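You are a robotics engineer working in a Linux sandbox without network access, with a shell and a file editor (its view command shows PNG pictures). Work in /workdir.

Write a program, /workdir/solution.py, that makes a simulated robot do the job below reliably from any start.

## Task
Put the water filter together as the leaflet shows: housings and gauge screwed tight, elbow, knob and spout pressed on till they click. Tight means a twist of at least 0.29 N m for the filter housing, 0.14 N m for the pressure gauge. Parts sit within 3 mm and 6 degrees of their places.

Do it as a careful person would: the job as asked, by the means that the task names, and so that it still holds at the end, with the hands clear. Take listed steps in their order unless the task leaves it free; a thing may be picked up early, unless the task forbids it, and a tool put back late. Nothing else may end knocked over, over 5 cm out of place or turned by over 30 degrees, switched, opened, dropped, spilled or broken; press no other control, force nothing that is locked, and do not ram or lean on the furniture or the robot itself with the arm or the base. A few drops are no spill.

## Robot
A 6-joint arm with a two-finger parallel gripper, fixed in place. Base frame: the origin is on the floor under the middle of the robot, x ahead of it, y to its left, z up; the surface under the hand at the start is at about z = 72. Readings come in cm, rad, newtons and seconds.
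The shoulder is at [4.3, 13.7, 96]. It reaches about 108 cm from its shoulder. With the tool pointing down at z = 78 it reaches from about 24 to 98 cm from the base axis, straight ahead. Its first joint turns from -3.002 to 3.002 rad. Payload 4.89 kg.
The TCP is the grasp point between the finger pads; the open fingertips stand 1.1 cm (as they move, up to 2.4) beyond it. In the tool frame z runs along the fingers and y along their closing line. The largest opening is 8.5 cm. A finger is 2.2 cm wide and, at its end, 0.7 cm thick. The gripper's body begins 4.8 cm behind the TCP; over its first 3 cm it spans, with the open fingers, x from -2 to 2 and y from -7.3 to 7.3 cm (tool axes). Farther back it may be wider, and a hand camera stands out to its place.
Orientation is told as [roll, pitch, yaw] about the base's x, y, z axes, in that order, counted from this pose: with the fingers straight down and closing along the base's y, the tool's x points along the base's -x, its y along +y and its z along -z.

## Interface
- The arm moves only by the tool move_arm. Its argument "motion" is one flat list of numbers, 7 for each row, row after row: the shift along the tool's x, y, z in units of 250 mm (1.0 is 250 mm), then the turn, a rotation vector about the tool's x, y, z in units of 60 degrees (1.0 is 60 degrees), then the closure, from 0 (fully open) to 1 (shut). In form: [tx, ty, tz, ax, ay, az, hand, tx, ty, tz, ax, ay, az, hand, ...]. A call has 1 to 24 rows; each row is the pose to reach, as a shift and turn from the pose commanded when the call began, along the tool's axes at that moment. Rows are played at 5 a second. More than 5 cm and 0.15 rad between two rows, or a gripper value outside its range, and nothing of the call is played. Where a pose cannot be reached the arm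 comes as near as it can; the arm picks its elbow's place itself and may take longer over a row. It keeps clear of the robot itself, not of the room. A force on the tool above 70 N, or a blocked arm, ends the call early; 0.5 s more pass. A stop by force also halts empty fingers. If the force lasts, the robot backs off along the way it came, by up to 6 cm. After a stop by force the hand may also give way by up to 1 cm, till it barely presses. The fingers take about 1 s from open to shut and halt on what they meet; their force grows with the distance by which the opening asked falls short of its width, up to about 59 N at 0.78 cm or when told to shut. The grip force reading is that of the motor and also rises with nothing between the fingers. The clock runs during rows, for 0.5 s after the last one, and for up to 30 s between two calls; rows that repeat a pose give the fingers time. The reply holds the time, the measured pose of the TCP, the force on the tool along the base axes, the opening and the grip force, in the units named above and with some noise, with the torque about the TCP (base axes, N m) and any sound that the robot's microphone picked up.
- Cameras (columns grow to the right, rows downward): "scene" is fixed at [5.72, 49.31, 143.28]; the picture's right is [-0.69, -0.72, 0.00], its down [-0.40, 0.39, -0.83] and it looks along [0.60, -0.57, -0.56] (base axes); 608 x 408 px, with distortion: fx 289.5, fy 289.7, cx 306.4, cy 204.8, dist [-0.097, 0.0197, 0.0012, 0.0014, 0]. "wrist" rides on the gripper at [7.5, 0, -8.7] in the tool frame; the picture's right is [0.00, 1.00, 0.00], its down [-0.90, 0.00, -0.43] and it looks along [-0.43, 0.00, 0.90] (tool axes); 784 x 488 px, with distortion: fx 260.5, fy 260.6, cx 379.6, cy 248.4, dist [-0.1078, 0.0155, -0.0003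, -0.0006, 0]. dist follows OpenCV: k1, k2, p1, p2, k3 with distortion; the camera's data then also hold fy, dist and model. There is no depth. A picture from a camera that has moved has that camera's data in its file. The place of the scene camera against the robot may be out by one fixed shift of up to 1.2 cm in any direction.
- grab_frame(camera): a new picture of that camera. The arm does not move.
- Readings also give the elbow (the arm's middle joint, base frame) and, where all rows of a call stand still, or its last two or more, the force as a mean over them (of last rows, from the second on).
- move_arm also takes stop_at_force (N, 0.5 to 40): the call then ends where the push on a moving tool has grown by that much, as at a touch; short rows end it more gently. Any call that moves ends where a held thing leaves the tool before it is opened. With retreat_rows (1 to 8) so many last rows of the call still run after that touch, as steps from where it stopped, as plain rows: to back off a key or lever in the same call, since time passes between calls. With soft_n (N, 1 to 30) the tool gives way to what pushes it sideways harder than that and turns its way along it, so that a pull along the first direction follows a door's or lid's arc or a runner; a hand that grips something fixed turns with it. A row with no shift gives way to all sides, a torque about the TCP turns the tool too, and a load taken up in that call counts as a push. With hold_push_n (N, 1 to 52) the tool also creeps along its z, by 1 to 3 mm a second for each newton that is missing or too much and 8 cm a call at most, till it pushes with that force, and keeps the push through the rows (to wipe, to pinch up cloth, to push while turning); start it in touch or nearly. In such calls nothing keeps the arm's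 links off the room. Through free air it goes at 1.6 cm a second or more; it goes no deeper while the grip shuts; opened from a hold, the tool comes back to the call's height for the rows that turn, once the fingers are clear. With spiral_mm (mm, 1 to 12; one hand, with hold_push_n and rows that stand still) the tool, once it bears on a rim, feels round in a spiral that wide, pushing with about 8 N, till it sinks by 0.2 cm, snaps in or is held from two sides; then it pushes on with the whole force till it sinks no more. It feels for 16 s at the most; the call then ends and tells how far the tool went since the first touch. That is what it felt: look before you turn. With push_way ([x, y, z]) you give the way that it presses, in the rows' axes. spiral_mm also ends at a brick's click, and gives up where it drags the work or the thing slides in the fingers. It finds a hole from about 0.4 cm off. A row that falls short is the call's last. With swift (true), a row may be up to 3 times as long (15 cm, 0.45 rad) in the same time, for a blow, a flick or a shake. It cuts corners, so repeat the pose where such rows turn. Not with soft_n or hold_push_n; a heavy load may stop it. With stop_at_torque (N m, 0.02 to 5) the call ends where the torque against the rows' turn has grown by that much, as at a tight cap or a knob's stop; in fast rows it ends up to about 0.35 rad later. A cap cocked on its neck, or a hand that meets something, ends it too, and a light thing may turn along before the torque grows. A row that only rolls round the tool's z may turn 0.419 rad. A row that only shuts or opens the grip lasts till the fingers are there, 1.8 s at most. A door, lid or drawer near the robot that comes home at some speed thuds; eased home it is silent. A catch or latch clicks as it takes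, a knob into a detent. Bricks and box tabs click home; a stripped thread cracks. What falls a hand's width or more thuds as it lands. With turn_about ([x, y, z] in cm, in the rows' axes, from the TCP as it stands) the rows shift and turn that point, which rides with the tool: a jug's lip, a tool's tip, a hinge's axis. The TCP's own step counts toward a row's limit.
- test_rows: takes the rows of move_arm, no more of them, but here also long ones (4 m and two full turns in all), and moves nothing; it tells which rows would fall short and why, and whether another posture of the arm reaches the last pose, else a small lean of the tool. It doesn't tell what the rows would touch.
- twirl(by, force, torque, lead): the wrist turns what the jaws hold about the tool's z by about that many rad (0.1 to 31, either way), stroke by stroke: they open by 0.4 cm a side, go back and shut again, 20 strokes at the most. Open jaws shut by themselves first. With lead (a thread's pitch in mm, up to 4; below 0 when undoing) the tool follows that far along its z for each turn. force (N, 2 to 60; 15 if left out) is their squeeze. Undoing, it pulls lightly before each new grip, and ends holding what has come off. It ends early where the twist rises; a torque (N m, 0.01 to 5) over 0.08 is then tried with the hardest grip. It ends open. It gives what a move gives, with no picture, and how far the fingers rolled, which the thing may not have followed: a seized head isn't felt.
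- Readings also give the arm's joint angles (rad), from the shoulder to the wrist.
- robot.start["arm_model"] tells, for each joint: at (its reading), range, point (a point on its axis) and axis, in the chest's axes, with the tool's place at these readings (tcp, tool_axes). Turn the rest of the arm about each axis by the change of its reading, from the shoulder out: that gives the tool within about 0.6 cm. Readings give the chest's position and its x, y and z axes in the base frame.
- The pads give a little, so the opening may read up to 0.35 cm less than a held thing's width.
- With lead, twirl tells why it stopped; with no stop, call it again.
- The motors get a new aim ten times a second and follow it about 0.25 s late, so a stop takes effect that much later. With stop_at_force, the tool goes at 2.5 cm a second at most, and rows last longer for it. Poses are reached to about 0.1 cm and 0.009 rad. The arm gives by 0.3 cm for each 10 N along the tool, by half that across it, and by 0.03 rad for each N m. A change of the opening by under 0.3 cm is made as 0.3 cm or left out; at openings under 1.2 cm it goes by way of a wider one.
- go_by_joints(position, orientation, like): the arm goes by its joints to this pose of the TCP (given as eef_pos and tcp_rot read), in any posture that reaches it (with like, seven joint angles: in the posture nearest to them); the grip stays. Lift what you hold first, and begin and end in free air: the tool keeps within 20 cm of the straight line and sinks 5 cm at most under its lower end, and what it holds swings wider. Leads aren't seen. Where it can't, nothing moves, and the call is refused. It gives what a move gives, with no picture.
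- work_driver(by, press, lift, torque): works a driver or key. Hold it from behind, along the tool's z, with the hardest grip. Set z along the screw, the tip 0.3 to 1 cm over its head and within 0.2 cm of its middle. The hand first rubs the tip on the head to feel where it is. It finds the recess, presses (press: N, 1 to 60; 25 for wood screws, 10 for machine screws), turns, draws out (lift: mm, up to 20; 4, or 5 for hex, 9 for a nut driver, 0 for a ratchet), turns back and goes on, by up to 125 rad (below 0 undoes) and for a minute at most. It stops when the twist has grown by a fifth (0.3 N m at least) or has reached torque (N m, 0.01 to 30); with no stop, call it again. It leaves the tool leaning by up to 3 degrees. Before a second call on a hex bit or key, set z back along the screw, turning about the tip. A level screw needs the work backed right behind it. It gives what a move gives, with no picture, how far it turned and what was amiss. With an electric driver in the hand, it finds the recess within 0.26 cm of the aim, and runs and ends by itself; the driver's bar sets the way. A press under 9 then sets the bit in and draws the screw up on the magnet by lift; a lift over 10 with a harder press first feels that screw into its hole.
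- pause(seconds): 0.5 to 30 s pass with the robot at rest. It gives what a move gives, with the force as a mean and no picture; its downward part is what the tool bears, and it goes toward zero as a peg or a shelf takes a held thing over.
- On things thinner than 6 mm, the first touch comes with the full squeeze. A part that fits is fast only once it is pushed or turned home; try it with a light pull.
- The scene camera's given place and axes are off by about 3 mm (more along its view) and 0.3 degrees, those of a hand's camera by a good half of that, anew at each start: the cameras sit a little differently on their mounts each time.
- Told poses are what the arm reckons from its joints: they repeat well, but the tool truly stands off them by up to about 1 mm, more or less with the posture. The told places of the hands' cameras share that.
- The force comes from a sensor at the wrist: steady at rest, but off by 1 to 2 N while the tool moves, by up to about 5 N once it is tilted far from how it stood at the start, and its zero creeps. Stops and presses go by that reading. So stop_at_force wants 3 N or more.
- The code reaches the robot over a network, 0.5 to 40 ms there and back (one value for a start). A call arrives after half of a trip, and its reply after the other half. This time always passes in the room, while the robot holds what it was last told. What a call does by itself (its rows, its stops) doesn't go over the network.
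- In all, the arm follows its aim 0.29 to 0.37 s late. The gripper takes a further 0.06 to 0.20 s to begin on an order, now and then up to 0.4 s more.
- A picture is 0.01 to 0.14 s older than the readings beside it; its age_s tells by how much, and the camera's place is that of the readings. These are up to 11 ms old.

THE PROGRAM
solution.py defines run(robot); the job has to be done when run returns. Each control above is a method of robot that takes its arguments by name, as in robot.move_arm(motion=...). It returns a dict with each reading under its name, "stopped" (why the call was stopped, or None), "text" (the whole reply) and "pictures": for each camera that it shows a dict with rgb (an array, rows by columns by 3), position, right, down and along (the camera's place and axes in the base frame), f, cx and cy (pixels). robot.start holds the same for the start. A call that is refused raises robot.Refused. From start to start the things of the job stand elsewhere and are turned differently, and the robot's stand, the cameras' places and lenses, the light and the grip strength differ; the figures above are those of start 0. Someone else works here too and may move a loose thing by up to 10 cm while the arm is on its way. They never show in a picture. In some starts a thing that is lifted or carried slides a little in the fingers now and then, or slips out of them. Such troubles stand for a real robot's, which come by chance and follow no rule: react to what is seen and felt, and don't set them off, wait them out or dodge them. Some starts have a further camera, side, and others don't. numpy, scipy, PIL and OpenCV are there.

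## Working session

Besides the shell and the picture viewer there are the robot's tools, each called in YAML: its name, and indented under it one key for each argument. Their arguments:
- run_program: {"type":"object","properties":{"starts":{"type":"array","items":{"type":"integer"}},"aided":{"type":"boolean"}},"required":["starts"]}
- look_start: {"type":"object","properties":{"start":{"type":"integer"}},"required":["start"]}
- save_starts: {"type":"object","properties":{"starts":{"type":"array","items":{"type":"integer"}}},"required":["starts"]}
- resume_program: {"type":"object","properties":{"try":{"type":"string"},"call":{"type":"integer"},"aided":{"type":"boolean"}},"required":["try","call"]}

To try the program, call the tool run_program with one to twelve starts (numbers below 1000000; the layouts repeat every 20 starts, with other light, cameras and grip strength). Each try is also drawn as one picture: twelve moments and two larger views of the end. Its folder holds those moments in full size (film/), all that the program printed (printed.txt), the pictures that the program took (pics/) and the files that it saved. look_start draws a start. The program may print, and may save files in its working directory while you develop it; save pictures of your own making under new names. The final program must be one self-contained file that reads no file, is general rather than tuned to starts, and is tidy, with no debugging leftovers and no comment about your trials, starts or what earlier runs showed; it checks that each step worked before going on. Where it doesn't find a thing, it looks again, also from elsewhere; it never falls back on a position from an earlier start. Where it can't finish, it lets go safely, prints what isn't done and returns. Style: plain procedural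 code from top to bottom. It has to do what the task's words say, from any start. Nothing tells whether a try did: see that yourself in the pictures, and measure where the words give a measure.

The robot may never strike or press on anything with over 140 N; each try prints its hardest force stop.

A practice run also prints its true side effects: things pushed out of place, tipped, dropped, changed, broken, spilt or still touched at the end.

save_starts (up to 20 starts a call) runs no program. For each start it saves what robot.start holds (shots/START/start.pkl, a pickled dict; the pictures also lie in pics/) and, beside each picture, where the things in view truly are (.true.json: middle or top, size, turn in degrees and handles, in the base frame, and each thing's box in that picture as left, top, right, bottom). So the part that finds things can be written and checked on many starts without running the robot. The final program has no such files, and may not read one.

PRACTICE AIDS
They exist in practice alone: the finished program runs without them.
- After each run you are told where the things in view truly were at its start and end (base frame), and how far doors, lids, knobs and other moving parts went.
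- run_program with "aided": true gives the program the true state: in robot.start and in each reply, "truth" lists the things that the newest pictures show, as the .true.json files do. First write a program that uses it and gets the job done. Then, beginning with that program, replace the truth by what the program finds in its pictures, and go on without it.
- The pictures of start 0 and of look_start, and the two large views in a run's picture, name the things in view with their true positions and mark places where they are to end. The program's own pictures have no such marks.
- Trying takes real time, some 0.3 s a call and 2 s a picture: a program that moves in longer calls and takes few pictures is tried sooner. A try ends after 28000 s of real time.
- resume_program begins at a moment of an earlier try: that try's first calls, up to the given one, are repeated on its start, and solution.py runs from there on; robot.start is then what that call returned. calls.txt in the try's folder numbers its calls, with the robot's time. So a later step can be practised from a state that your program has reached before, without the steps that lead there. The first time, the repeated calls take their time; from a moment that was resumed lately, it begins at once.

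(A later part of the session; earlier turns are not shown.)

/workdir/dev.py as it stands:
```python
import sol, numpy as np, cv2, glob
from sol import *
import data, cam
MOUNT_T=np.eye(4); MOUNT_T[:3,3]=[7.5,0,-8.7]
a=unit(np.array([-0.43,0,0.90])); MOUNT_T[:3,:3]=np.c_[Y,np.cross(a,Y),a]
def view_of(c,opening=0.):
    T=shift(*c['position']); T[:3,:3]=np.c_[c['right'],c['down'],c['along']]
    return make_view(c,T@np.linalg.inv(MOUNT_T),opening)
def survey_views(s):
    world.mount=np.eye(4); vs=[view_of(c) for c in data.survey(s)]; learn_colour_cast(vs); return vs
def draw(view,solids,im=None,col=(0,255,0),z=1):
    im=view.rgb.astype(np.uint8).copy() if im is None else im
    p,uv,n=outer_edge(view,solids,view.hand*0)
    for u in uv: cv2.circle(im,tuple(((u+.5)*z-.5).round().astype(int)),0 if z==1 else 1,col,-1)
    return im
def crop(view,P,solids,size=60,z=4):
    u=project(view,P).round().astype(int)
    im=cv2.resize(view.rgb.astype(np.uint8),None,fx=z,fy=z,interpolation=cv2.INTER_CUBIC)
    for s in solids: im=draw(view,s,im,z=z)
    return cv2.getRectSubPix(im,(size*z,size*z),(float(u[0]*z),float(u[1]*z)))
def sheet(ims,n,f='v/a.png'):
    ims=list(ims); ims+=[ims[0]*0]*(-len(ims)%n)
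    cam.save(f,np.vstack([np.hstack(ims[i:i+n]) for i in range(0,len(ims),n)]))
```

```bash
cd /workdir && cat src/f_look* src/g_grasp*
```

```text
# ---------------------------------------------------------------- looking

SURVEY_PLACES = [(61, -18), (61, 10), (61, 36), (78, 33), (80, 8), (80, -18)]
SURVEY_HEIGHT = 106.0
SURE_ON_SEAT = 0.6


def look():
    camera = arm.robot.grab_frame(camera="wrist")["pictures"]["wrist"]
    return make_view(camera, told_pose(camera) @ np.linalg.inv(arm.camera_seat), arm.reply["gripper_width"])


def look_from(pose):
    travel(pose)
    return look()


def look_past_fingers(pose):
    """Shut fingers hide the least; they shut only where they have room."""
    travel(pose)
    set_opening(0)
    return look()


def visible_share(view, targets, solids):
    sight = targets + np.arange(1.5, 25, 0.7)[:, None, None] * unit(camera_pose(view)[:3, 3] - targets)
    free = (sample(view.hand, project(view, targets), 1) == 0) & (distance(sight, solids, 1.0).min(0) > 0.2)
    return free.mean()


def viewpoints(targets, count, but=None, height=92.0):
    """Tool poses that show the target points unhidden, from near by and from different sides."""
    spot, solids, options = targets.mean(0), obstacles(but), []
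    for x, y, spin in product((-12, -5, 2, 9, 16), (-14, -7, 0, 7, 14), np.array([0, -50, 50, -100, 100]) * DEG):
        pose = tool_pose((spot[0] + x, spot[1] + y, height), spin)
        view = SimpleNamespace(**{**vars(world.sample_view), "told": pose @ arm.camera_seat})
        eye, along = view.told[:3, 3], view.told[:3, 2]
        if unit(spot - eye) @ along > 0.75:
            nearness = 25 / np.linalg.norm(spot - eye)
            options.append((pose, unit(spot - eye), visible_share(view, targets, solids) ** 2 * nearness * (1 - 0.08 * abs(spin))))
    gaps = clearance(np.array([option[0] for option in options]), np.vstack([moving_spheres(0), moving_spheres(7)]), obstacles())
    options, chosen = [option for option, gap in zip(options, gaps) if gap > 2], []
    for _ in range(count if options else 0):
        chosen.append(max(options, key=lambda option: option[2] * min(
            [0.9] + [np.linalg.norm(option[1] - other[1]) for other in chosen])))
    return sorted([option[0] for option in chosen], key=lambda pose: heading(pose @ DOWN))


def look_around(targets, count, but=None, height=92.0):
    return [look_past_fingers(pose) for pose in viewpoints(targets, count, but, height)]


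def survey():
    """Looks over the whole table and finds the room, the base and all loose parts."""
    views = [look_past_fingers(tool_pose((x, y, SURVEY_HEIGHT))) for x, y in SURVEY_PLACES]
    world.sample_view = views[0]
    learn_colour_cast(views)
    world.base = find_base(views)
    find_room(views)
    find_trays(views)
    views += calibrate_camera()
    world.base_as_seen, _ = base_from_above()
    for x, y in ((-12, -36), (12, -36), (-6, 30)):
        views += look_around(apply(world.base, circle(8) * 9 + (x, y, TABLE + 1)), 1, height=96)
    steps = STEPS[len(world.done):]
    world.parts = find_on_seat(steps[0], views) if world.seat_tried else []
    for kind in sorted([step.kind for step in steps[len(world.parts):]], key=FINDING_ORDER.index):
        part = find_part(kind, views, world.parts, world.low, world.high)
        world.parts += [part] if part else []


def on_seat(part, step):
    offset = apply(np.linalg.inv(world.base @ step.home), part.pose[:3, 3])
    return part.kind == step.kind and np.hypot(*offset[:2]) < 0.8 and -0.4 < offset[2] < 1.8 and part.pose[2, 2] > 0.9


def find_on_seat(step, views):
    """A list of the step's part if it sits on its seat, else an empty one."""
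    lean = PARKED_LEAN if step.kind == "spout" else np.eye(4)
    parts = [SimpleNamespace(kind=step.kind, pose=seat_pose(step, height, yaw) @ lean)
             for height in {step.home[2, 3], LANDING[step.kind]} for yaw in (YAWS if step.kind in KEYED else [0.0])]
    for part in parts:
        part.merit = fit_resting(part, views, world.leaflet + base_solids()[:1] + solids_of(fitted()), 0.6)
    parts = [part for part in parts if part.merit > SURE_ON_SEAT and on_seat(part, step)]
    return sorted(parts, key=lambda part: part.merit)[-1:]


def base_from_above():
    """The base's pose as it shows from one and the same place over it, and how surely."""
    place = apply(world.base, (-2, 0, 103))
    view = look_from(tool_pose((min(place[0], 86), *place[1:])))
    hidden = placed(view.tool @ arm.held.grip, SHAPES[arm.held.kind]) if arm.held else []
    return fit_base(world.base, [view], 0.6, hidden)


def follow_base():
    """The base is loose and creeps while it is worked on."""
    seen, support = base_from_above()
    if support < 0.3 or np.linalg.norm((seen - world.base_as_seen)[:3, 3]) > 0.7:
        raise Setback("the base is not where it was")
    world.base, world.base_as_seen = seen @ np.linalg.inv(world.base_as_seen) @ world.base, seen


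def calibrate_camera():
    """Views of the base's marks with the hand turned each way tell how the camera sits on it."""
    poses = [tool_pose(apply(world.base, (x, y, 94)), spin * DEG)
             for x, y, spin in ((-3, -6, -95), (-6, 0, -45), (-7, 0, 0), (-6, 0, 45), (-3, 6, 95), (-14, 0, 150))]
    gaps = clearance(np.array(poses), moving_spheres(0), obstacles())
    views = [look_from(pose) for pose, gap in zip(poses, gaps) if gap > 2]
    world.base, _ = fit_base(world.base, views, 0.6, calibrate=not world.done)
    return views


def around(part):
    """The solids that may hide some of this part."""
    return world.leaflet + base_solids() + solids_of([other for other in world.parts if other is not part] + fitted())


def find_near(part, views, radius):
    others = [other for other in world.parts if other is not part]
    return find_part(part.kind, views, others, centre(part)[:2] - radius, centre(part)[:2] + radius, [part.pose])


def still_there(part, views, view):
    """Refines the part's pose with one more view and tells whether that view bears it out."""
    before, others = centre(part), around(part)
    fit_resting(part, views + [view], others, 0.4)
    hidden = visible_share(view, spread_points(part), others) < 0.3
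    shows = agreement(PATCHES[part.kind], part.pose, [view], masks_for(part, [view], others)) > 0.35 * part.score
    return np.linalg.norm(centre(part) - before) < 0.6 and (shows or hidden)


def spread_points(part):
    points = outline_points(solids_of([part]))
    return points[::len(points) // 24 + 1]


def inspect(part):
    """Looks at a loose part from near by and brings its pose up to date. Returns the views."""
    for _ in range(3):
        views, before = look_around(spread_points(part), 3, part), centre(part)
        found = find_near(part, views, 12) if views else None
        if not found:
            break
        vars(part).update(vars(found))
        if np.linalg.norm(centre(part) - before) < 4:
            if part.kind == "housing" and mouth_evidence(part, views, masks_for(part, views, around(part))) < 0:
                part.pose = part.pose @ about(middle(part.kind), np.pi * X)
            return views
    raise Setback(f"the {part.kind} is not where it was")


# ---------------------------------------------------------------- grasping

MOST_TILT = 57 * DEG
APPROACH, LIFT = 5.0, 3.0
LEANS = np.array([0, 12, -12, 24, -24, 35, -35, 45, -45, 55, -55]) * DEG


def handle(point, width, squeeze, tube_axis=None, closing=None, cost=0.0, depth=1.1, slack=1.3):
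    """A place to grip: across a tube from any side, or along one closing line. depth counts from the fingertips."""
    return SimpleNamespace(point=np.array(point, float), width=width, grip=max(width - squeeze, 0), opening=width + slack,
                           tube_axis=tube_axis, closing=closing, cost=cost, depth=depth)


HANDLES = {
    "seal": [handle(out * 2.53 + 0.25 * Z, 0.8, 0.8, closing=out, depth=0.17, slack=1.0) for out in circle(16)],
    "housing": [handle(height * Z, 5.6, 0.6, Z, cost=cost)
                for height, cost in ((11.3, 0.2), (9.3, 0), (3.6, 0.3), (1.6, 0.4))],
    "gauge": [handle(2.4 * Z, 4.0, 0.45, Z)],
    "knob": [handle(1.3 * Z, 3.0, 0.9, Z)],
    "elbow": [handle((0.65, 0, 2.4), 3.3, 0.9, closing=X), handle(1.8 * Z, 2.0, 0.9, closing=Y, cost=3.0)]
             + [handle((0.65, 0, height), 3.3, 0.9, closing=X, cost=1.5, slack=0.7) for height in (1.7, 2.4, 3.0)]
             + [handle((side, 0, 1.6), 3.2, 0.9, closing=Z, cost=1.5 + abs(side), slack=0.8) for side in (-0.6, 0, 0.7)],
    "spout": [handle(10.4 * Z, 1.0, 1.0, closing=Y, slack=2.4), handle(1.6 * Z, 2.2, 0.9, Z)]
             + [handle(height * Z, 1.0, 1.0, Z, cost=height / 4) for height in (4.8, 7.5)]
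             + [handle((a + b) / 2, 1.0, 1.0, unit(b - a), cost=2.5) for a, b in zip(HOOK[1::2], HOOK[2::2])],
    **{kind: [handle(8.4 * Z, 3.9, 0.4, Z), handle(7.0 * Z, 3.9, 0.4, Z, cost=0.2)] for kind in CARTRIDGES},
}


def awkwardness(poses):
    joints, tilt = posture(poses), np.arccos(np.clip(-poses[:, 2, 2], -1, 1))
    cost = 0.8 * tilt ** 2 + 0.06 * abs(joints.roll) + ramp(abs(joints.roll), 2.4, 3.0) + ramp(-joints.bend, -0.6, -0.3)
    return np.where(joints.reachable & (tilt < MOST_TILT), cost, np.inf)


def grasps(part, holds):
    """All ways to hold the part where it is, the handiest first."""
    found = []
    for hold in holds:
        if hold.closing is None:
            axis = part.pose[:3, :3] @ hold.tube_axis
            level = unit(np.cross(axis, Z if abs(axis[2]) < 0.97 else world.base[:3, 0]))
            closings = [turn(angle * axis)[:3, :3] @ level for angle in YAWS]
        else:
            closings = [sign * part.pose[:3, :3] @ hold.closing for sign in (1, -1)]
        for closing, lean in product(closings, LEANS[:1] if part.kind == "seal" else LEANS):
            if abs(closing[2]) < 0.7:
                along = turn(lean * closing)[:3, :3] @ unit(closing * closing[2] - Z)
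                pose = shift(*apply(part.pose, hold.point) + (hold.depth - tip_depth(hold.width)) * along)
                pose[:3, :3] = np.transpose([np.cross(closing, along), closing, along])
                up = unit(Z - closing * closing[2])
                found += [SimpleNamespace(hold=hold, pose=shift(*rise * up) @ pose, cost=hold.cost + rise + closing[2] ** 2)
                          for rise in ((0,) if part.kind == "seal" else (0, 0.25, 0.5, 0.75))]
    for grasp, cost in zip(found, awkwardness(np.array([grasp.pose for grasp in found])) if found else []):
        grasp.cost += cost
        grasp.relative = np.linalg.inv(part.pose) @ grasp.pose
    return sorted((grasp for grasp in found if grasp.cost < np.inf), key=lambda grasp: grasp.cost)


def crampedness(pose, hold, rise, solids):
    """Cost of the open hand's way along its fingers to this pose, and of the closed hand's way straight up from it."""
    opened, closed = moving_spheres(hold.opening), moving_spheres(hold.width)
    if min(clearance(pose[None], spheres, floors())[0] for spheres in (opened, closed)) < 0.04:
        return np.inf
    gap = clearance(np.array([pose @ shift(z=-back) for back in np.linspace(0, APPROACH, 4)]), opened, solids).min()
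    if gap > 0.2:
        gap = min(gap, clearance(np.array([shift(z=up) @ pose for up in np.linspace(0, rise, 4)]), closed, solids).min())
    return 3 * max(1.3 - gap, 0) ** 2 if gap > 0.2 else np.inf


def plan(part, goals, rise=LIFT, most_lean=np.pi, handles=slice(None)):
    """The best grasp that is clear both where the part is and at one of the goal poses, with that goal; or None."""
    solids, own = obstacles(but=part), solids_of([part])
    shape = outline_points(SHAPES[part.kind])
    goals = np.array([goal for goal in goals if distance(apply(goal, shape) + 0.3 * Z, solids, 1.0).min() > 0.1]).reshape(-1, 4, 4)
    best_cost, best = np.inf, None
    for grasp in grasps(part, HANDLES[part.kind][handles]) if len(goals) else []:
        if grasp.cost > best_cost - 0.1:
            break
        lean = np.arccos(np.clip(-grasp.relative[2, 2], -1, 1))
        costs = awkwardness(goals @ grasp.relative) + (3 * lean if most_lean < np.pi else 0) + grasp.cost
        if lean > most_lean or costs.min() > best_cost - 0.1:
            continue
        way = np.array([grasp.pose @ shift(z=-back) for back in (0, 1.5, 3)])
        if clearance(way, moving_spheres(grasp.hold.opening), own).min() < 0.15:
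            continue
        costs += crampedness(grasp.pose, grasp.hold, LIFT, solids)
        for index in np.argsort(costs):
            if not costs[index] < best_cost - 0.1:
                break
            cost = costs[index] + crampedness(goals[index] @ grasp.relative, grasp.hold, rise, solids)
            if cost < best_cost:
                best_cost, best = cost, (grasp, goals[index])
    return best


def back_away(length=APPROACH):
    move(arm.pose @ shift(z=-length))


def pick(part, grasp, views):
    set_opening(grasp.hold.opening)
    view, planned = look_from(grasp.pose @ shift(z=-APPROACH)), part.pose
    if not still_there(part, views, view):
        raise Setback(f"the {part.kind} has moved")
    pose = part.pose @ grasp.relative
    if part.kind not in KEYED:
        swing = Rotation.align_vectors([part.pose[:3, 2]], [planned[:3, 2]])[0].as_rotvec()
        part.pose = about(centre(part), swing) @ shift(*centre(part) - apply(planned, middle(part.kind))) @ planned
        pose = part.pose @ grasp.relative
    settle(pose @ shift(z=-APPROACH))
    zero, extra = upward_force(), 0.35 if part.kind == "seal" else 0.0
    if feel(pose @ shift(z=-1.0), 5.0, 0.5) or feel(pose @ shift(z=extra), 3.5, 0.15):
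        if apply(np.linalg.inv(pose), arm.pose[:3, 3])[2] < -0.4:
            back_away()
            raise Setback(f"the fingers met something on their way to the {part.kind}")
    ease_off(zero, 0.5)
    set_opening(grasp.hold.grip)
    if not (holding() and abs(arm.reply["gripper_width"] - grasp.hold.width) < 0.5):
        set_opening(grasp.hold.opening)
        back_away()
        raise Setback(f"the {part.kind} was not gripped")
    part.grip, part.hold = np.linalg.inv(arm.measured) @ part.pose, grasp.hold
    part.grip[1, 3] -= apply(part.grip, grasp.hold.point)[1]
    arm.held, arm.heard = part, ""
    part.seen_grip, part.seen_support = grip_seen(look(), part.grip, 1.0)


def lift():
    move(shift(z=LIFT) @ arm.pose, 1.5)


def grip_seen(view, guess, reach):
    """Where the picture has the held part in the tool frame, and how surely; it moves only in the plane of the pads."""
    spread = np.array([0.3, 0.003, 0.3, 0.001, 0.06, 0.001]) * reach
    pose, support = fit_shape(CUES[arm.held.kind], view.tool @ guess, [view], [view.hand], spread, reach, view.tool[:3, :3])
    return np.linalg.inv(view.tool) @ pose, support


def check_grip(view):
    """Takes account of how far the held part has slid since the last picture of it."""
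    part = arm.held
    _, unmoved = grip_seen(view, part.seen_grip, 0.05)
    seen, support = grip_seen(view, part.seen_grip, 1.0)
    if False:
        part.grip, part.seen_grip = seen @ np.linalg.inv(part.seen_grip) @ part.grip, seen


def holding_at(pose):
    """The tool pose that puts the held part at this pose."""
    return pose @ np.linalg.inv(arm.held.grip)


def let_go(opening=None, retreat=APPROACH):
    part, arm.held = arm.held, None
    part.pose = arm.measured @ part.grip
    set_opening(opening or part.hold.opening)
    if retreat:
        back_away(retreat)


def set_down(goal):
    """Stands or lays the held part on the table."""
    lift()
    check_grip(look_from(holding_at(shift(z=LIFT) @ goal)))
    settle(holding_at(shift(z=LIFT) @ goal))
    if not feel(holding_at(shift(z=0.8) @ goal), 4.0, 0.5):
        feel(holding_at(shift(z=-1.5) @ goal), 3.0, 0.1)
    let_go()


def drag_clear(part):
    """Presses the fingertips on a low part and drags it a little way toward more room. Tells whether it could."""
    points, solids = outline_points(solids_of([part])), obstacles(but=part) + floors()[-1:]
    body = outline_points(solids_of([part])[:1])
    spot = np.r_[body[:, :2].mean(0), body[:, 2].max()]
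    way = max(circle(16) * 2.5, key=lambda way: sum(distance(points + share * way, solids).min() for share in (0.3, 0.6, 1)))
    poses = np.array([tool_pose(spot, spin, lean) @ shift(z=-tip_depth(0))
                      for spin in YAWS for lean in [0 * X, *circle(8) * 20 * DEG]])
    gaps = np.minimum(*(clearance(shift(*offset) @ poses, moving_spheres(0), solids) for offset in (0.2 * Z, way + 0.2 * Z)))
    costs = np.where(gaps > 0.3, awkwardness(poses) + 1 / np.maximum(gaps, 0.3), np.inf)
    if costs.min() == np.inf or spot[2] > TABLE + 7:
        return False
    pose = poses[costs.argmin()]
    travel(shift(z=APPROACH) @ pose)
    set_opening(0)
    feel(shift(z=-0.6) @ pose, 4.0, 0.2)
    feel(shift(*way - 0.1 * Z) @ arm.pose, 12.0, 0.3)
    move(shift(z=APPROACH) @ arm.pose)
    part.pose = shift(*way) @ part.pose
    return True


def free_places(part):
    """A few places on the bare table with room around them, near the middle of the arm's range."""
    points = grid(np.arange(48, world.high[0] - 12, 2), np.arange(world.low[1] + 18, world.high[1] - 12, 2), [TABLE])
    points = points.reshape(-1, 3)
    room = distance(points + 0.3 * Z, obstacles(but=part) + floors()[1:], 11.0)
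    rating = np.where(room > 5, room - 0.4 * np.linalg.norm(points - (60, 5, TABLE), axis=1), -99)
    places = []
    while len(places) < 4 and rating.max() > -99:
        places.append(points[rating.argmax()])
        rating[np.linalg.norm(points - places[-1], axis=1) < 7] = -99
    return places


def table_poses(part, rests, yaws):
    return [shift(*place) @ resting(part.kind, rest, yaw) for place, rest, yaw in product(free_places(part), rests, yaws)]


def moved_poses(part):
    """Poses on free places in which the part rests just as it did."""
    return table_poses(part, [shift(*-part.pose[:3, 3]) @ part.pose], YAWS[::2])


def put_away():
    """Sets the held part down on a free place, or else where it was taken from."""
    part, goals = arm.held, moved_poses(arm.held)
    costs = [awkwardness(holding_at(goal)[None])[0] + crampedness(holding_at(goal), part.hold, LIFT, obstacles())
             for goal in goals]
    set_down((goals + [part.pose])[np.argmin(costs + [99])])
```

```bash
cd /workdir && cat src/h_fit* src/i_run*; cat harness.py off.py devfull.py L
```

```text
# ---------------------------------------------------------------- fitting the parts

HOVER = 1.2
THREADS = {"housing": SimpleNamespace(pitch=0.3, torque=0.48, notch=1 * DEG, width=5.6, height=11.6, lean=0.0),
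           "gauge": SimpleNamespace(pitch=0.175, torque=0.24, notch=3 * DEG, width=4.0, height=2.6, lean=20 * DEG)}


def mouth_height():
    return (arm.measured @ arm.held.grip)[2, 3]


def at_height(height):
    """The present tool pose, raised or lowered to put the held part's mouth at this height."""
    return shift(z=height - (arm.pose @ arm.held.grip)[2, 3]) @ arm.pose


def bring_over(step, yaw):
    """Carries the held part to just over its seat."""
    lift()
    follow_base()
    hover = seat_pose(step, ENTRY[step.kind] + HOVER, yaw)
    check_grip(look_from(holding_at(hover)))
    settle(holding_at(hover))
    world.seat_tried = True


def aim_mouth(place):
    """Brings the held part's mouth to this place, as closely as the arm's play allows."""
    for gain in (1.0, 0.6, 0.5):
        miss = place - (arm.measured @ arm.held.grip)[:3, 3]
        if np.linalg.norm(miss * (1, 1, 0.3)) < 0.07:
            return
        move(shift(*miss * (gain * 0.7, gain * 0.7, gain)) @ arm.pose)


def slide_on(step):
    """Lowers the held part onto its seat; where it catches on the rim, the tool feels round for the hole."""
    entry, rest = ENTRY[step.kind], LANDING[step.kind]
    low_enough = min((entry + rest) / 2, rest + 1.5)
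    aim_mouth(seat_pose(step, entry + 0.35)[:3, 3])
    for width in (6, 11, 0):
        for height, pace in ((max(entry - 0.6, rest), 0.12), (rest + 0.6, 0.5), (rest - 0.8, 0.12)):
            if mouth_height() > height + 0.1 and feel(at_height(height), 4.0, pace):
                break
        else:
            raise Setback(f"the {step.kind} has missed its seat")
        if mouth_height() < low_enough:
            return
        if width:
            play([arm.pose] * 2, hold_push_n=6, spiral_mm=width, push_way=(-arm.pose[2, :3]).tolist())
            if mouth_height() < low_enough or arm.heard:
                return
    raise Setback(f"the {step.kind} does not go onto its seat")


def push_seal_down(step):
    """Pushes a seal that hangs on its neck down with the open fingers, which also feel where it ends."""
    set_opening(4.9)
    seated, good = seat_pose(step, BASE_TOP + 0.48 + tip_depth(4.9))[:3, 3], 0
    for spin in np.array([0, 90, 45, -45, 20, -70, -20, 70, 0, 90]) * DEG:
        travel(tool_pose(seated + 3.5 * Z, spin))
        feel(tool_pose(seated - 0.45 * Z, spin), 7.0, 0.25)
        good = good + 1 if abs(arm.measured[2, 3] - seated[2]) < 0.25 else 0
        back_away(3.5)
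        if good == 2:
            return
    raise Setback("the seal is not on its seat")


def press_home(step):
    """Presses the held part down till it clicks; if nothing is heard, a light pull tells whether it is fast."""
    zero = upward_force()
    for _ in range(30):
        if arm.heard or upward_force() - zero > 48:
            break
        move(shift(z=-0.12) @ arm.pose)
    ease_off(zero, 4)
    if not arm.heard:
        ease_off(zero, 0)
        if not feel(shift(z=0.4) @ arm.pose, 6.0, 0.08):
            raise Setback(f"the {step.kind} does not click")


def twist():
    return arm.reply["moment"][2]


def on_thread(step, spin, turned):
    """The tool pose that holds a threaded part once it has been turned this far; it may lean away from the housings."""
    thread = THREADS[step.kind]
    mouth = max(LANDING[step.kind] - thread.pitch * turned / (2 * np.pi), step.home[2, 3])
    pose = tool_pose(seat_pose(step, mouth + thread.height)[:3, 3], spin, apply(turn(spin * Z), -thread.lean * Y))
    return pose @ shift(z=1.1 - tip_depth(thread.width))


def free_sweep(step):
    """The widest range of spins, up to nearly half a turn, in which the hand has room around the seated part."""
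    spins = heading(world.base) + np.arange(-170, 171, 2) * DEG
    poses = np.array([on_thread(step, spin, np.inf) for spin in spins])
    width = THREADS[step.kind].width
    gaps = np.minimum(*(clearance(poses, moving_spheres(opening), obstacles()) for opening in (width, width + 0.7)))
    ranges = [(first, last) for first in range(len(spins)) for last in range(first + 5, min(first + 81, len(spins)))
              if gaps[first:last + 1].min() > 0.6]
    if not ranges:
        raise Setback(f"there is no room to turn the {step.kind}")
    first, last = max(ranges, key=lambda ends: ends[1] - ends[0] - 0.01 * abs(sum(ends) - len(spins)))
    return spins[first], spins[last]


def stroke(step, start, end, slow=False, **limits):
    """Swings the hand between two states, each a spin and an angle that the part has been turned."""
    pace = ROW_TURN if slow or THREADS[step.kind].lean else ROW_ROLL
    states = np.linspace(start, end, int(abs(end[0] - start[0]) / pace) + 2)
    return play([on_thread(step, *state) for state in states], **limits)


def loosen_grip(thread):
    """Opens the fingers and returns what the twist reads with nothing held."""
    set_opening(thread.width + 0.7)
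    play([arm.pose] * 3)
    return twist()


def screw_home(step):
    """Runs the part down its thread in long strokes, then tightens it notch by notch while reading the twist."""
    thread = THREADS[step.kind]
    full = (LANDING[step.kind] - step.home[2, 3]) / thread.pitch * 2 * np.pi
    low, high = free_sweep(step)
    spin, limit, snug_until, zero, tight = high, world.turned + 1.5 * full, 0.0, None, False
    if np.linalg.norm((on_thread(step, high, 0) - arm.pose)[:3, 3]) > 3:
        set_opening(thread.width + 1.3)
        travel(on_thread(step, high, world.turned) @ shift(z=-APPROACH))
    settle(on_thread(step, high, world.turned))
    while not tight and world.turned < limit:
        turned = world.turned
        if spin < low + thread.notch:
            set_opening(thread.width + 0.7)
            stroke(step, (spin, turned), (high, turned))
            spin, zero = high, None
        if turned < snug_until:
            zero = loosen_grip(thread) if zero is None else zero
            set_opening(thread.width - 0.9)
            angle = thread.notch
            stroke(step, (spin, turned), (spin - angle, turned + angle))
            resisting, tight = twist() - zero > 0.08, twist() - zero > thread.torque
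        else:
            set_opening(thread.width - 0.45)
            free = full - 40 * DEG - turned
            angle, near_end, zero = min(spin - low, max(free, 30 * DEG)), free < 20 * DEG, None
            resisting = not stroke(step, (spin, turned), (spin - angle, turned + angle), near_end,
                                   stop_at_torque=0.12 if near_end else 0.3)
            if resisting:
                angle = (spin - lean_and_spin(arm.pose)[1] + 0.3) % (2 * np.pi) - 0.3
        spin, world.turned = spin - angle, turned + angle
        snug_until = world.turned + 12 * DEG if resisting else snug_until
    set_opening(thread.width + 0.7)
    back_away()
    if not tight or world.turned < full - np.pi / 2:
        raise Setback(f"the {step.kind} did not run down its thread")


# ---------------------------------------------------------------- the job

MOST_SETBACKS = 6
REST_PLACE = (58, 10, 108)


def seat_plan(part, step):
    """A grasp with which the part can go straight onto its seat, or None.

    The spout is held from above and across its hook, so that the pads turn it to a known direction.
    """
    height = ENTRY["seal"] + HOVER if step.kind == "seal" else LANDING[step.kind]
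    goals = [seat_pose(step, height, yaw) for yaw in ([0.0] if step.kind in KEYED else YAWS)]
    most_lean = np.pi if step.kind in ("knob", "elbow") else 14 * DEG
    return plan(part, goals, ENTRY[step.kind] + HOVER - height, most_lean, slice(1 if step.kind == "spout" else None))


def moving_plan(part):
    """A grasp with which the part can go to a free place just as it rests now, or None."""
    return plan(part, moved_poses(part))


def staging_plan(part, step):
    """A grasp and a goal that make the part easier to take: upright if that can be done at once, else lying."""
    if part.kind == "spout":
        goals = [seat_pose(step, LANDING["spout"], yaw) for yaw in np.arange(-90, 91, 15) * DEG]
        upright = plan(part, goals, handles=slice(1, 3))
    else:
        upright = plan(part, table_poses(part, [UPRIGHT], heading(world.base @ step.home) + np.arange(-135, 136, 15) * DEG))
    return upright or plan(part, table_poses(part, [LYING, LYING.T], (0, np.pi))) or moving_plan(part)


def yaw_on_seat(step, goal):
    return heading(np.linalg.inv(world.base @ step.home) @ goal)


def restage(part, step, views):
    """Moves the part to where it is easier to take; the spout can only stand on its stud. Tells whether it could."""
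    found = staging_plan(part, step)
    if found:
        grasp, goal = found
        pick(part, grasp, views)
        if part.kind == "spout" and goal[2, 2] > 0.9:
            bring_over(step, yaw_on_seat(step, goal))
            slide_on(step)
            let_go()
            part.pose = seat_pose(step, LANDING["spout"], yaw_on_seat(step, goal)) @ PARKED_LEAN
        else:
            set_down(goal)
    return bool(found)


def make_room(part):
    """Moves the nearest neighbour out of the part's way, if that is what hinders a grasp. Tells whether it did."""
    everything, points = world.parts, spread_points(part)
    near = [other for other in everything if other is not part and distance(points, solids_of([other])).min() < 10]
    world.parts = [other for other in everything if not any(other is neighbour for neighbour in near)]
    hindered = near and moving_plan(part)
    world.parts = everything
    for other in sorted(near, key=lambda other: distance(points, solids_of([other])).min()) if hindered else []:
        if moving_plan(other):
            views = inspect(other)
            found = moving_plan(other)
            if found:
                pick(other, found[0], views)
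                set_down(found[1])
                return True
    return False


def fetch(step, attempt):
    """Gets a part for the step into the hand, held so that it can go straight on. Returns its turn on the seat."""
    parts = [part for part in world.parts if part.kind == step.kind]
    if not parts:
        raise Setback(f"no {step.kind} is to be seen")
    if len(parts) > 1:
        parts.sort(key=lambda part: 0 if seat_plan(part, step) else 1 if staging_plan(part, step) else 2)
    part = parts[attempt // 2 % len(parts)]
    for _ in range(6):
        views = inspect(part)
        found = seat_plan(part, step)
        if found:
            pick(part, found[0], views)
            return yaw_on_seat(step, found[1])
        if not (restage(part, step, views) or make_room(part) or drag_clear(part)):
            raise Setback(f"the {step.kind} cannot be gripped")
    raise Setback(f"the {step.kind} cannot be brought upright")


def put_on(step, attempt):
    """Brings a part for the step onto its seat and keeps hold of it."""
    yaw = fetch(step, attempt)
    world.turned = 0.0
    if step.kind == "spout" and on_seat(arm.held, step):
        move(holding_at(seat_pose(step, LANDING["spout"] + 0.2)))
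    elif step.kind == "seal":
        bring_over(step, yaw)
        feel(at_height(LANDING["seal"] - 0.4), 3.0, 0.15)
    else:
        bring_over(step, yaw)
        slide_on(step)


def do_step(step, attempt):
    """Carries out one step of the leaflet; a part that already sits on the seat only has to be made fast."""
    seated = [part for part in world.parts if on_seat(part, step)]
    if step.kind in PRESSED or not seated:
        put_on(step, attempt)
        seated = [arm.held]
    if step.kind in PRESSED:
        press_home(step)
    if step.kind in THREADS and arm.held:
        play([about(seat_pose(step, 0)[:3, 3], -6 * DEG * Z) @ arm.pose])
        let_go(THREADS[step.kind].width + 0.7, 0)
    elif arm.held:
        let_go(1.4 if step.kind == "seal" else None)
    world.parts = [part for part in world.parts if part is not seated[0]]
    if step.kind == "seal":
        push_seal_down(step)
    elif step.kind in THREADS:
        screw_home(step)
    world.done.append(step)
    world.seat_tried = False


def begin(robot):
    vars(world).update(base=shift(500), trays=[], leaflet=[], parts=[], done=[], mount=np.eye(4), seat_tried=False, turned=0.0,
                       low=np.array([0, -200]), high=np.array([200, 200]))
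    vars(arm).update(robot=robot, held=None, heard="", opening=min(robot.start["gripper_width"], FULL_OPENING))
    note(robot.start)
    arm.pose = arm.measured
    arm.camera_seat = np.linalg.inv(arm.pose) @ told_pose(robot.grab_frame(camera="wrist")["pictures"]["wrist"])


def withdraw():
    """Rises clear of everything and empties the hand; the spout, which stands only on its stud, is left there."""
    if arm.held and on_seat(arm.held, STEPS[-1]):
        let_go()
    elif holding() and not arm.held:
        set_opening(min(arm.reply["gripper_width"] + 0.8, FULL_OPENING))
    ways = leg(arm.pose, shift(z=max(100 - arm.pose[2, 3], 0)) @ arm.pose, 2.0)
    play(ways[np.cumprod(posture(ways).reachable) > 0])
    if arm.held:
        put_away()


def run(robot):
    begin(robot)
    setbacks = 0
    while len(world.done) < len(STEPS) and setbacks < MOST_SETBACKS:
        try:
            if setbacks or not world.done:
                withdraw()
                survey()
            do_step(STEPS[len(world.done)], setbacks)
            setbacks = 0
        except (Setback, robot.Refused) as trouble:
            print(f"Step {len(world.done) + 1}: {trouble}")
            setbacks += 1
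    try:
        withdraw()
        travel(tool_pose(REST_PLACE))
    except (Setback, robot.Refused) as trouble:
        print(f"While clearing the hand: {trouble}")
    missing = [step.kind for step in STEPS[len(world.done):]]
    print("Not fitted: " + ", ".join(missing) if missing else "The water filter is put together.")
"""dev only: logging wrappers round sol.py"""
import sys,os,time,pickle,traceback,copy
sys.path.insert(0,'/workdir')
import numpy as np, sol
from sol import *
LOG=open('log.txt','w'); N={'calls':0,'pics':0}; TRUTH={}
def log(*a): print(*a,file=LOG,flush=True)
f2=lambda v:'['+' '.join('%.2f'%x for x in np.ravel(v))+']'
NAME={'seal':'seal','housing':'filter housing','gauge':'gauge','knob':'knob','elbow':'elbow','spout':'spout','sediment':'sediment','carbon':'carbon','softener':'softener'}
CAM=[]
LAST={}
def jumps(T,n):
    tcp=arm.pose[:3,3] if hasattr(arm,'pose') else np.zeros(3)
    for t in T:
        c=np.array(t['centre']); L=LAST.setdefault(t['name'],[])
        d=[np.linalg.norm(c-o) for o in L]
        if d and min(d)<0.6: L[int(np.argmin(d))]=c; continue
        L.append(c)
        held=getattr(arm,'held',None)
        if N['pics']>8 and not(held and NAME[held.kind] in t['name'] and np.linalg.norm(c-tcp)<12) and not any(NAME[p.kind] in t['name'] and np.linalg.norm(centre(p)-c)<1 for p in world.parts+fitted()): log('JUMP call',N['calls'],t['name'],t['centre'],'tilt',t['tilt'],'tcp',f2(tcp))
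        if len(L)>40: del L[3]
class Spy:
    def __init__(s,r): s.r=r; s.start=r.start; s.Refused=r.Refused; s.rec=[]
    def __getattr__(s,n):
        def call(**kw):
            rep=getattr(s.r,n)(**kw); N['calls']+=1
            if n=='grab_frame': N['pics']+=1; CAM[:]=[rep['pictures']['wrist']]
            if 'truth' in rep: jumps(rep['truth'],n); TRUTH['now']=rep['truth']
            if n=='move_arm' and ('spiral_mm' in kw or rep.get('heard')): log('NOTE',N['calls'],kw.get('spiral_mm'),rep.get('heard'),f2(rep['contact_force']),(rep['stopped'] or '')[:50])
            if n=='move_arm':
                k={a:b for a,b in kw.items() if a!='motion'}
                log('    #%d'%N['calls'],len(kw['motion'])//7,k or '',f2(rep['eef_pos']),'r',f2(np.degrees(rep['tcp_rot'])),'F',f2(rep['contact_force']),'M',f2(rep['moment']),'w',rep['gripper_width'],rep['finger_force'],(rep['stopped'] or '')[:60],rep.get('heard',''))
            return rep
        return call
def true_of(kind,c):
    T=[t for t in TRUTH.get('now',[]) if NAME.get(kind,kind) in t['name']]
    return min(T,key=lambda t:np.linalg.norm(np.array(t['centre'])-c)) if T else None
def cmp(kind,pose):
    c=apply(pose,middle(kind)); t=true_of(kind,c)
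    s='%s c%s tilt %.1f head %.1f'%(kind,f2(c),np.degrees(np.arccos(np.clip(pose[2,2],-1,1))),np.degrees(heading(pose)))
    if t: s+=' ERR%s ttilt %.1f tyaw %.1f'%(f2(c-t['centre']),t['tilt'],t['yaw'])
    return s
SNAP=[]
def slim(v): 
    return dict(n=v.n,tool=v.tool,opening=v.opening)
def snap(tag,**kw):
    w={k:v for k,v in vars(world).items() if k!='sample_view'}
    SNAP.append(dict(tag=tag,call=N['calls'],world=copy.deepcopy(w),held=copy.deepcopy(arm.held),truth=TRUTH.get('now'),arm=(arm.pose,arm.opening),**copy.deepcopy(kw)))
    pickle.dump(SNAP,open('snap.pk','wb'))
def wrap_fn(name,before=None,after=None):
    f=getattr(sol,name)
    def g(*a,**k):
        if before: before(*a,**k)
        t=time.process_time(); r=f(*a,**k)
        if after: after(r,time.process_time()-t,*a,**k)
        return r
    setattr(sol,name,g)
VIEWS=[]
def a_look(v,t):
    v.n=N['pics']; v.opening=arm.reply['gripper_width']; v.truth=TRUTH.get('now'); VIEWS.append(dict(slim(v),truth=v.truth,call=N['calls'])); pickle.dump(VIEWS,open('views.pk','wb')); log('    pic',v.n)
wrap_fn('look',after=a_look)
def a_survey(r,t):
    b=true_of('filter base',world.base[:3,3])
    log('SURVEY %.0fs'%t,'base',f2(world.base[:2,3]),'%.2f'%np.degrees(heading(world.base)),b and (b['centre'],b['yaw']),'mount',f2(world.mount[:3,3]),f2(np.degrees(Rotation.from_matrix(world.mount[:3,:3]).as_rotvec())))
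    log('  ',' '.join('%s%.2f'%(p.kind[:4],p.merit) for p in world.parts)); snap('survey')
wrap_fn('survey',after=a_survey)
def a_insp(r,t,p): log('INSPECT %.0fs'%t,cmp(p.kind,p.pose),'merit %.2f sup %.2f agr %.2f'%(p.merit,p.support,p.score),[v.n for v in r]); snap('inspect',part=p,views=[v.n for v in r])
wrap_fn('inspect',after=a_insp)
def a_plan(r,t,p,*a,**k):
    if not r: log('PLAN none %.1fs'%t); return
    g,goal=r; tl=lambda P:'tilt %.0f spin %.0f'%(np.degrees(np.arccos(np.clip(-P[2,2],-1,1))),np.degrees(lean_and_spin(P)[1]))
    log('PLAN %.1fs'%t,'hold',f2(g.hold.point),'cost %.2f'%g.cost,tl(g.pose),'->',f2(goal[:3,3]),tl(goal@g.relative))
wrap_fn('plan',after=a_plan)
def a_still(r,t,p,views,view): log('HOVER',r,cmp(p.kind,p.pose),'sup %.2f agr %.2f/%.2f'%(p.support,agreement(PATCHES[p.kind],p.pose,[view],masks_for(p,[view],around(p))),p.score),view.n); snap('hover',part=p,views=[v.n for v in views+[view]])
wrap_fn('still_there',after=a_still)
def b_grip(view): N['grip']=arm.held.grip; N['seen']=arm.held.seen_grip; snap('grip',views=[view.n])
def a_seen(r,t,view,guess,reach):
    r,sup=r; p=arm.held; d=r@np.linalg.inv(guess)
    log('  SEEN',view.n,reach,'sup %.2f'%sup,'d',f2(apply(r,middle(p.kind))-apply(guess,middle(p.kind))),'rot %.1f'%np.degrees(Rotation.from_matrix(d[:3,:3]).as_rotvec())[1])
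    if guess is p.grip: snap('ref',views=[view.n]); log('REF',cmp(p.kind,view.tool@guess))
wrap_fn('grip_seen',after=a_seen)
def a_grip(r,t,view):
    p=arm.held
    log('GRIP',view.n,'kept' if p.grip is N['grip'] else 'CHANGED from '+cmp(p.kind,view.tool@N['grip'])+' to',cmp(p.kind,view.tool@p.grip))
wrap_fn('check_grip',b_grip,a_grip)
def b_step(step,*a): log('STEP',len(world.done),step.kind,'call',N['calls'],'cpu %.0f'%time.process_time()); snap('step')
wrap_fn('do_step',b_step)
def a_play(r,t,poses,**k):
    log('    #   e',f2(arm.measured[:3,3]-poses[-1][:3,3]),f2(np.degrees(Rotation.from_matrix(arm.measured[:3,:3]@poses[-1][:3,:3].T).as_rotvec())))
wrap_fn('play',after=a_play)
wrap_fn('mouth_evidence',after=lambda r,t,*a:log('MOUTH %.3f'%r))
def a_above(r,t):
    b=true_of('filter base',world.base[:3,3]); p,sup=r
    log('BASE sup %.2f'%sup,'seen',f2(p[:2,3]),'%.2f'%np.degrees(heading(p)),'known',f2(world.base[:2,3]),'%.2f'%np.degrees(heading(world.base)),b and (b['centre'][:2],b['yaw']))
wrap_fn('base_from_above',after=a_above)
wrap_fn('find_on_seat',after=lambda r,t,st,v:log('ONSEAT %.0fs'%t,[cmp(p.kind,p.pose)+' merit %.2f'%p.merit for p in r]))
wrap_fn('slide_on',after=lambda r,t,st:log('LANDED %.2f'%mouth_height()))
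wrap_fn('press_home',after=lambda r,t,st:log('PRESSED',arm.heard))
def b_with(): log('WITHDRAW call',N['calls'],'held',arm.held and arm.held.kind)
wrap_fn('withdraw',b_with)
def _print(*a): log('PRINT',*a); print(*a)
sol.print=_print
wrap_fn('screw_home',after=lambda r,t,*a:log('TURNED %.0f'%np.degrees(world.turned)))
def restore(folder,call):
    S=[s for s in pickle.load(open(folder+'/snap.pk','rb')) if s['call']<=call][-1]
    vars(world).update(S['world']); world.done=STEPS[:len(world.done)]; arm.pose,arm.opening=S['arm']
    N['calls']=call+1; v=sol.look(); world.sample_view=sol.make_view(dict(CAM[0]),v.tool,0.)
"""offline access to a run"""
import sol, numpy as np, cv2, glob, pickle, cam, sys, copy, time
from sol import *
from dev import crop, sheet, draw
f2=lambda v:'['+' '.join('%.2f'%x for x in np.ravel(v))+']'
class Run:
    def __init__(s,pre):
        s.d=sorted(glob.glob('/workdir/runs/'+pre+'*'))[-1]; s.snaps=pickle.load(open(s.d+'/snap.pk','rb')); s.V={v['n']:v for v in pickle.load(open(s.d+'/views.pk','rb'))}
        s.files=sorted(f for f in glob.glob(s.d+'/pics/*wrist.png') if not f.split('/')[-1].startswith('000')); s.files.sort(key=lambda f:int(f.split('/')[-1].split('_')[0]))
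    def view(s,n):
        v=s.V[n]; r=make_view(cam.load(s.files[n-1]),v['tool'],v['opening']); r.n=n; r.truth=v['truth']; return r
    def load(s,snap):
        vars(world).update(copy.deepcopy(snap['world'])); arm.held=None; arm.pose,arm.opening=snap['arm']; arm.reply={'gripper_width':arm.opening}
        part=snap.get('part') or snap['held']
        if part is not None:
            same=[p for p in world.parts if p.kind==part.kind]
            part=min(same,key=lambda p:abs(p.pose-part.pose).sum()) if same else part
            if snap['held'] is not None: arm.held=part
        return part,[s.view(n) for n in snap.get('views',[])]
    def tagged(s,tag,kind=None): return [x for x in s.snaps if x['tag']==tag and (kind is None or (x.get('part') or x['held']).kind==kind)]
import sys; sys.path.insert(0,'/workdir')
from harness import *
def run(robot):
    t0=time.time()
    try:
        sol.run(Spy(robot))
    except Exception as e:
        log(traceback.format_exc()[-1500:]); print(repr(e))
    print(N['calls'],N['pics'],'cpu',time.process_time(),'wall %.0f %.0f'%(t0%1e5,time.time()-t0),'rss',__import__('resource').getrusage(0).ru_maxrss//1024)
#!/bin/sh
# L [runprefix] : log without move lines
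d=$(ls -d /workdir/runs/${1:-}* | tail -1); echo $d; grep -v '^    [#p]' $d/log.txt
```

```bash
cd /workdir && ./L 030_start6 | grep -v JUMP | awk '/STEP 12/{f=1} f' | cut -c1-220 | head -70
```

```text
STEP 12 spout call 773 cpu 87
INSPECT 2s spout c[74.56 -42.13 74.05] tilt 84.4 head 68.7 ERR[-0.04 0.17 0.25] ttilt 83.0 tyaw -179.0 merit 1.17 sup 0.41 agr 0.43 [119, 120, 121]
PLAN none 0.0s
PLAN 0.9s hold [0.00 0.00 1.60] cost 0.76 tilt 45 spin -21 -> [62.59 -17.80 75.90] tilt 39 spin -180
HOVER True spout c[74.61 -42.20 73.98] tilt 83.4 head 69.0 ERR[0.01 0.10 0.18] ttilt 83.0 tyaw -179.0 sup 0.40 agr 0.38/0.41 122
  SEEN 123 1.0 sup 0.36 d [-0.11 0.00 0.19] rot -0.3
REF spout c[74.59 -42.16 74.01] tilt 83.4 head 69.2 ERR[-0.01 0.14 0.21] ttilt 83.0 tyaw -178.0
BASE sup 0.65 seen [67.25 -6.75] -0.73 known [67.07 -6.59] 0.12 ([67.0, -6.6], -90.0)
  SEEN 125 0.05 sup 0.14 d [0.00 0.00 0.00] rot 0.0
  SEEN 125 1.0 sup 0.37 d [0.27 0.00 0.58] rot 3.2
GRIP 125 kept spout c[62.55 -20.21 85.02] tilt 0.4 head -90.9 ERR[-0.15 -0.01 0.12] ttilt 1.0 tyaw 3.0
NOTE 807 6 None [0.60 0.10 0.10] stopped in row 2: it sank and bears again, or is h
LANDED 76.06
INSPECT 2s spout c[62.72 -20.63 82.93] tilt 4.0 head -92.4 ERR[-0.48 0.17 0.23] ttilt 5.0 tyaw 7.0 merit 0.65 sup 0.25 agr 0.10 [126, 127, 128]
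PLAN 0.0s hold [0.00 0.00 10.40] cost 0.17 tilt 12 spin 87 -> [62.60 -17.83 75.90] tilt 9 spin -1
HOVER False spout c[62.79 -20.70 83.01] tilt 4.8 head -92.4 ERR[-0.41 0.10 0.31] ttilt 5.0 tyaw 7.0 sup 0.26 agr -0.08/0.06 129
PRINT Step 13: the spout has moved
WITHDRAW call 825 held None
BASE sup 0.64 seen [67.10 -6.60] 0.46 known [67.09 -6.60] 0.25 ([67.0, -6.6], -90.0)
ONSEAT 22s []
SURVEY 44s base [67.09 -6.60] 0.25 ([67.0, -6.6, 75.4], -90.0) mount [0.20 0.18 -0.08] [0.01 0.07 0.10]
   spou0.84
STEP 12 spout call 862 cpu 137
INSPECT 2s spout c[70.91 0.93 75.27] tilt 87.2 head 176.2 ERR[7.71 21.73 -7.43] ttilt 5.0 tyaw 7.0 merit 0.70 sup 0.21 agr 0.19 [145, 146, 147]
PLAN none 0.0s
PLAN none 1.1s
PLAN none 3.4s
PLAN none 3.3s
PRINT Step 13: the spout cannot be gripped
WITHDRAW call 868 held None
BASE sup 0.64 seen [67.05 -6.64] 0.34 known [67.08 -6.61] 0.23 ([67.0, -6.6], -90.0)
ONSEAT 21s []
SURVEY 43s base [67.08 -6.61] 0.23 ([67.0, -6.6, 75.4], -90.0) mount [0.20 0.18 -0.08] [0.01 0.07 0.10]
   spou0.80
STEP 12 spout call 900 cpu 191
INSPECT 2s spout c[70.91 0.40 76.91] tilt 90.8 head 175.5 ERR[7.71 21.20 -5.79] ttilt 5.0 tyaw 7.0 merit 0.72 sup 0.22 agr 0.20 [163, 164, 165]
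PLAN none 0.0s
PLAN none 1.5s
PLAN none 4.5s
PLAN none 4.8s
PRINT Step 13: the spout cannot be gripped
WITHDRAW call 908 held None
BASE sup 0.64 seen [67.08 -6.66] 0.34 known [67.09 -6.61] 0.22 ([67.0, -6.6], -90.0)
ONSEAT 22s []
SURVEY 44s base [67.09 -6.61] 0.22 ([67.0, -6.6, 75.4], -90.0) mount [0.20 0.18 -0.08] [0.01 0.07 0.10]
   spou0.83
STEP 12 spout call 946 cpu 249
INSPECT 2s spout c[66.50 4.49 75.37] tilt 86.3 head -95.8 ERR[3.30 25.29 -7.33] ttilt 5.0 tyaw 7.0 merit 0.72 sup 0.25 agr 0.17 [181, 182, 183]
PLAN none 0.0s
PLAN none 0.8s
PLAN none 3.0s
PLAN none 2.9s
INSPECT 9s spout c[70.92 0.44 76.13] tilt 85.6 head 176.0 ERR[7.82 21.24 -6.57] ttilt 5.0 tyaw 7.0 merit 0.76 sup 0.21 agr 0.29 [187, 188, 189]
PLAN none 0.0s
PLAN none 1.1s
PLAN none 3.8s
PLAN 3.8s hold [2.22 0.00 13.15] cost 3.74 tilt 30 spin -14 -> [53.95 -20.49 73.10] tilt 30 spin -14
HOVER False spout c[70.93 0.37 76.09] tilt 83.4 head 176.4 ERR[7.83 21.17 -6.61] ttilt 5.0 tyaw 7.0 sup 0.18 agr -0.20/0.20 190
PRINT Step 13: the spout has moved
WITHDRAW call 990 held None
BASE sup 0.64 seen [67.10 -6.65] 0.42 known [67.08 -6.61] 0.23 ([67.0, -6.6], -90.0)
ONSEAT 21s []
SURVEY 43s base [67.08 -6.61] 0.23 ([67.0, -6.6, 75.4], -90.0) mount [0.20 0.18 -0.08] [0.01 0.07 0.10]
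   spou0.83
STEP 12 spout call 1029 cpu 320
INSPECT 2s spout c[71.03 -14.23 76.04] tilt 90.7 head -175.6 ERR[7.93 6.57 -6.66] ttilt 5.0 tyaw 7.0 merit 0.90 sup 0.31 agr 0.29 [206, 207, 208]
PLAN none 0.0s
PLAN none 1.1s
PLAN none 3.3s
PLAN none 3.4s
```

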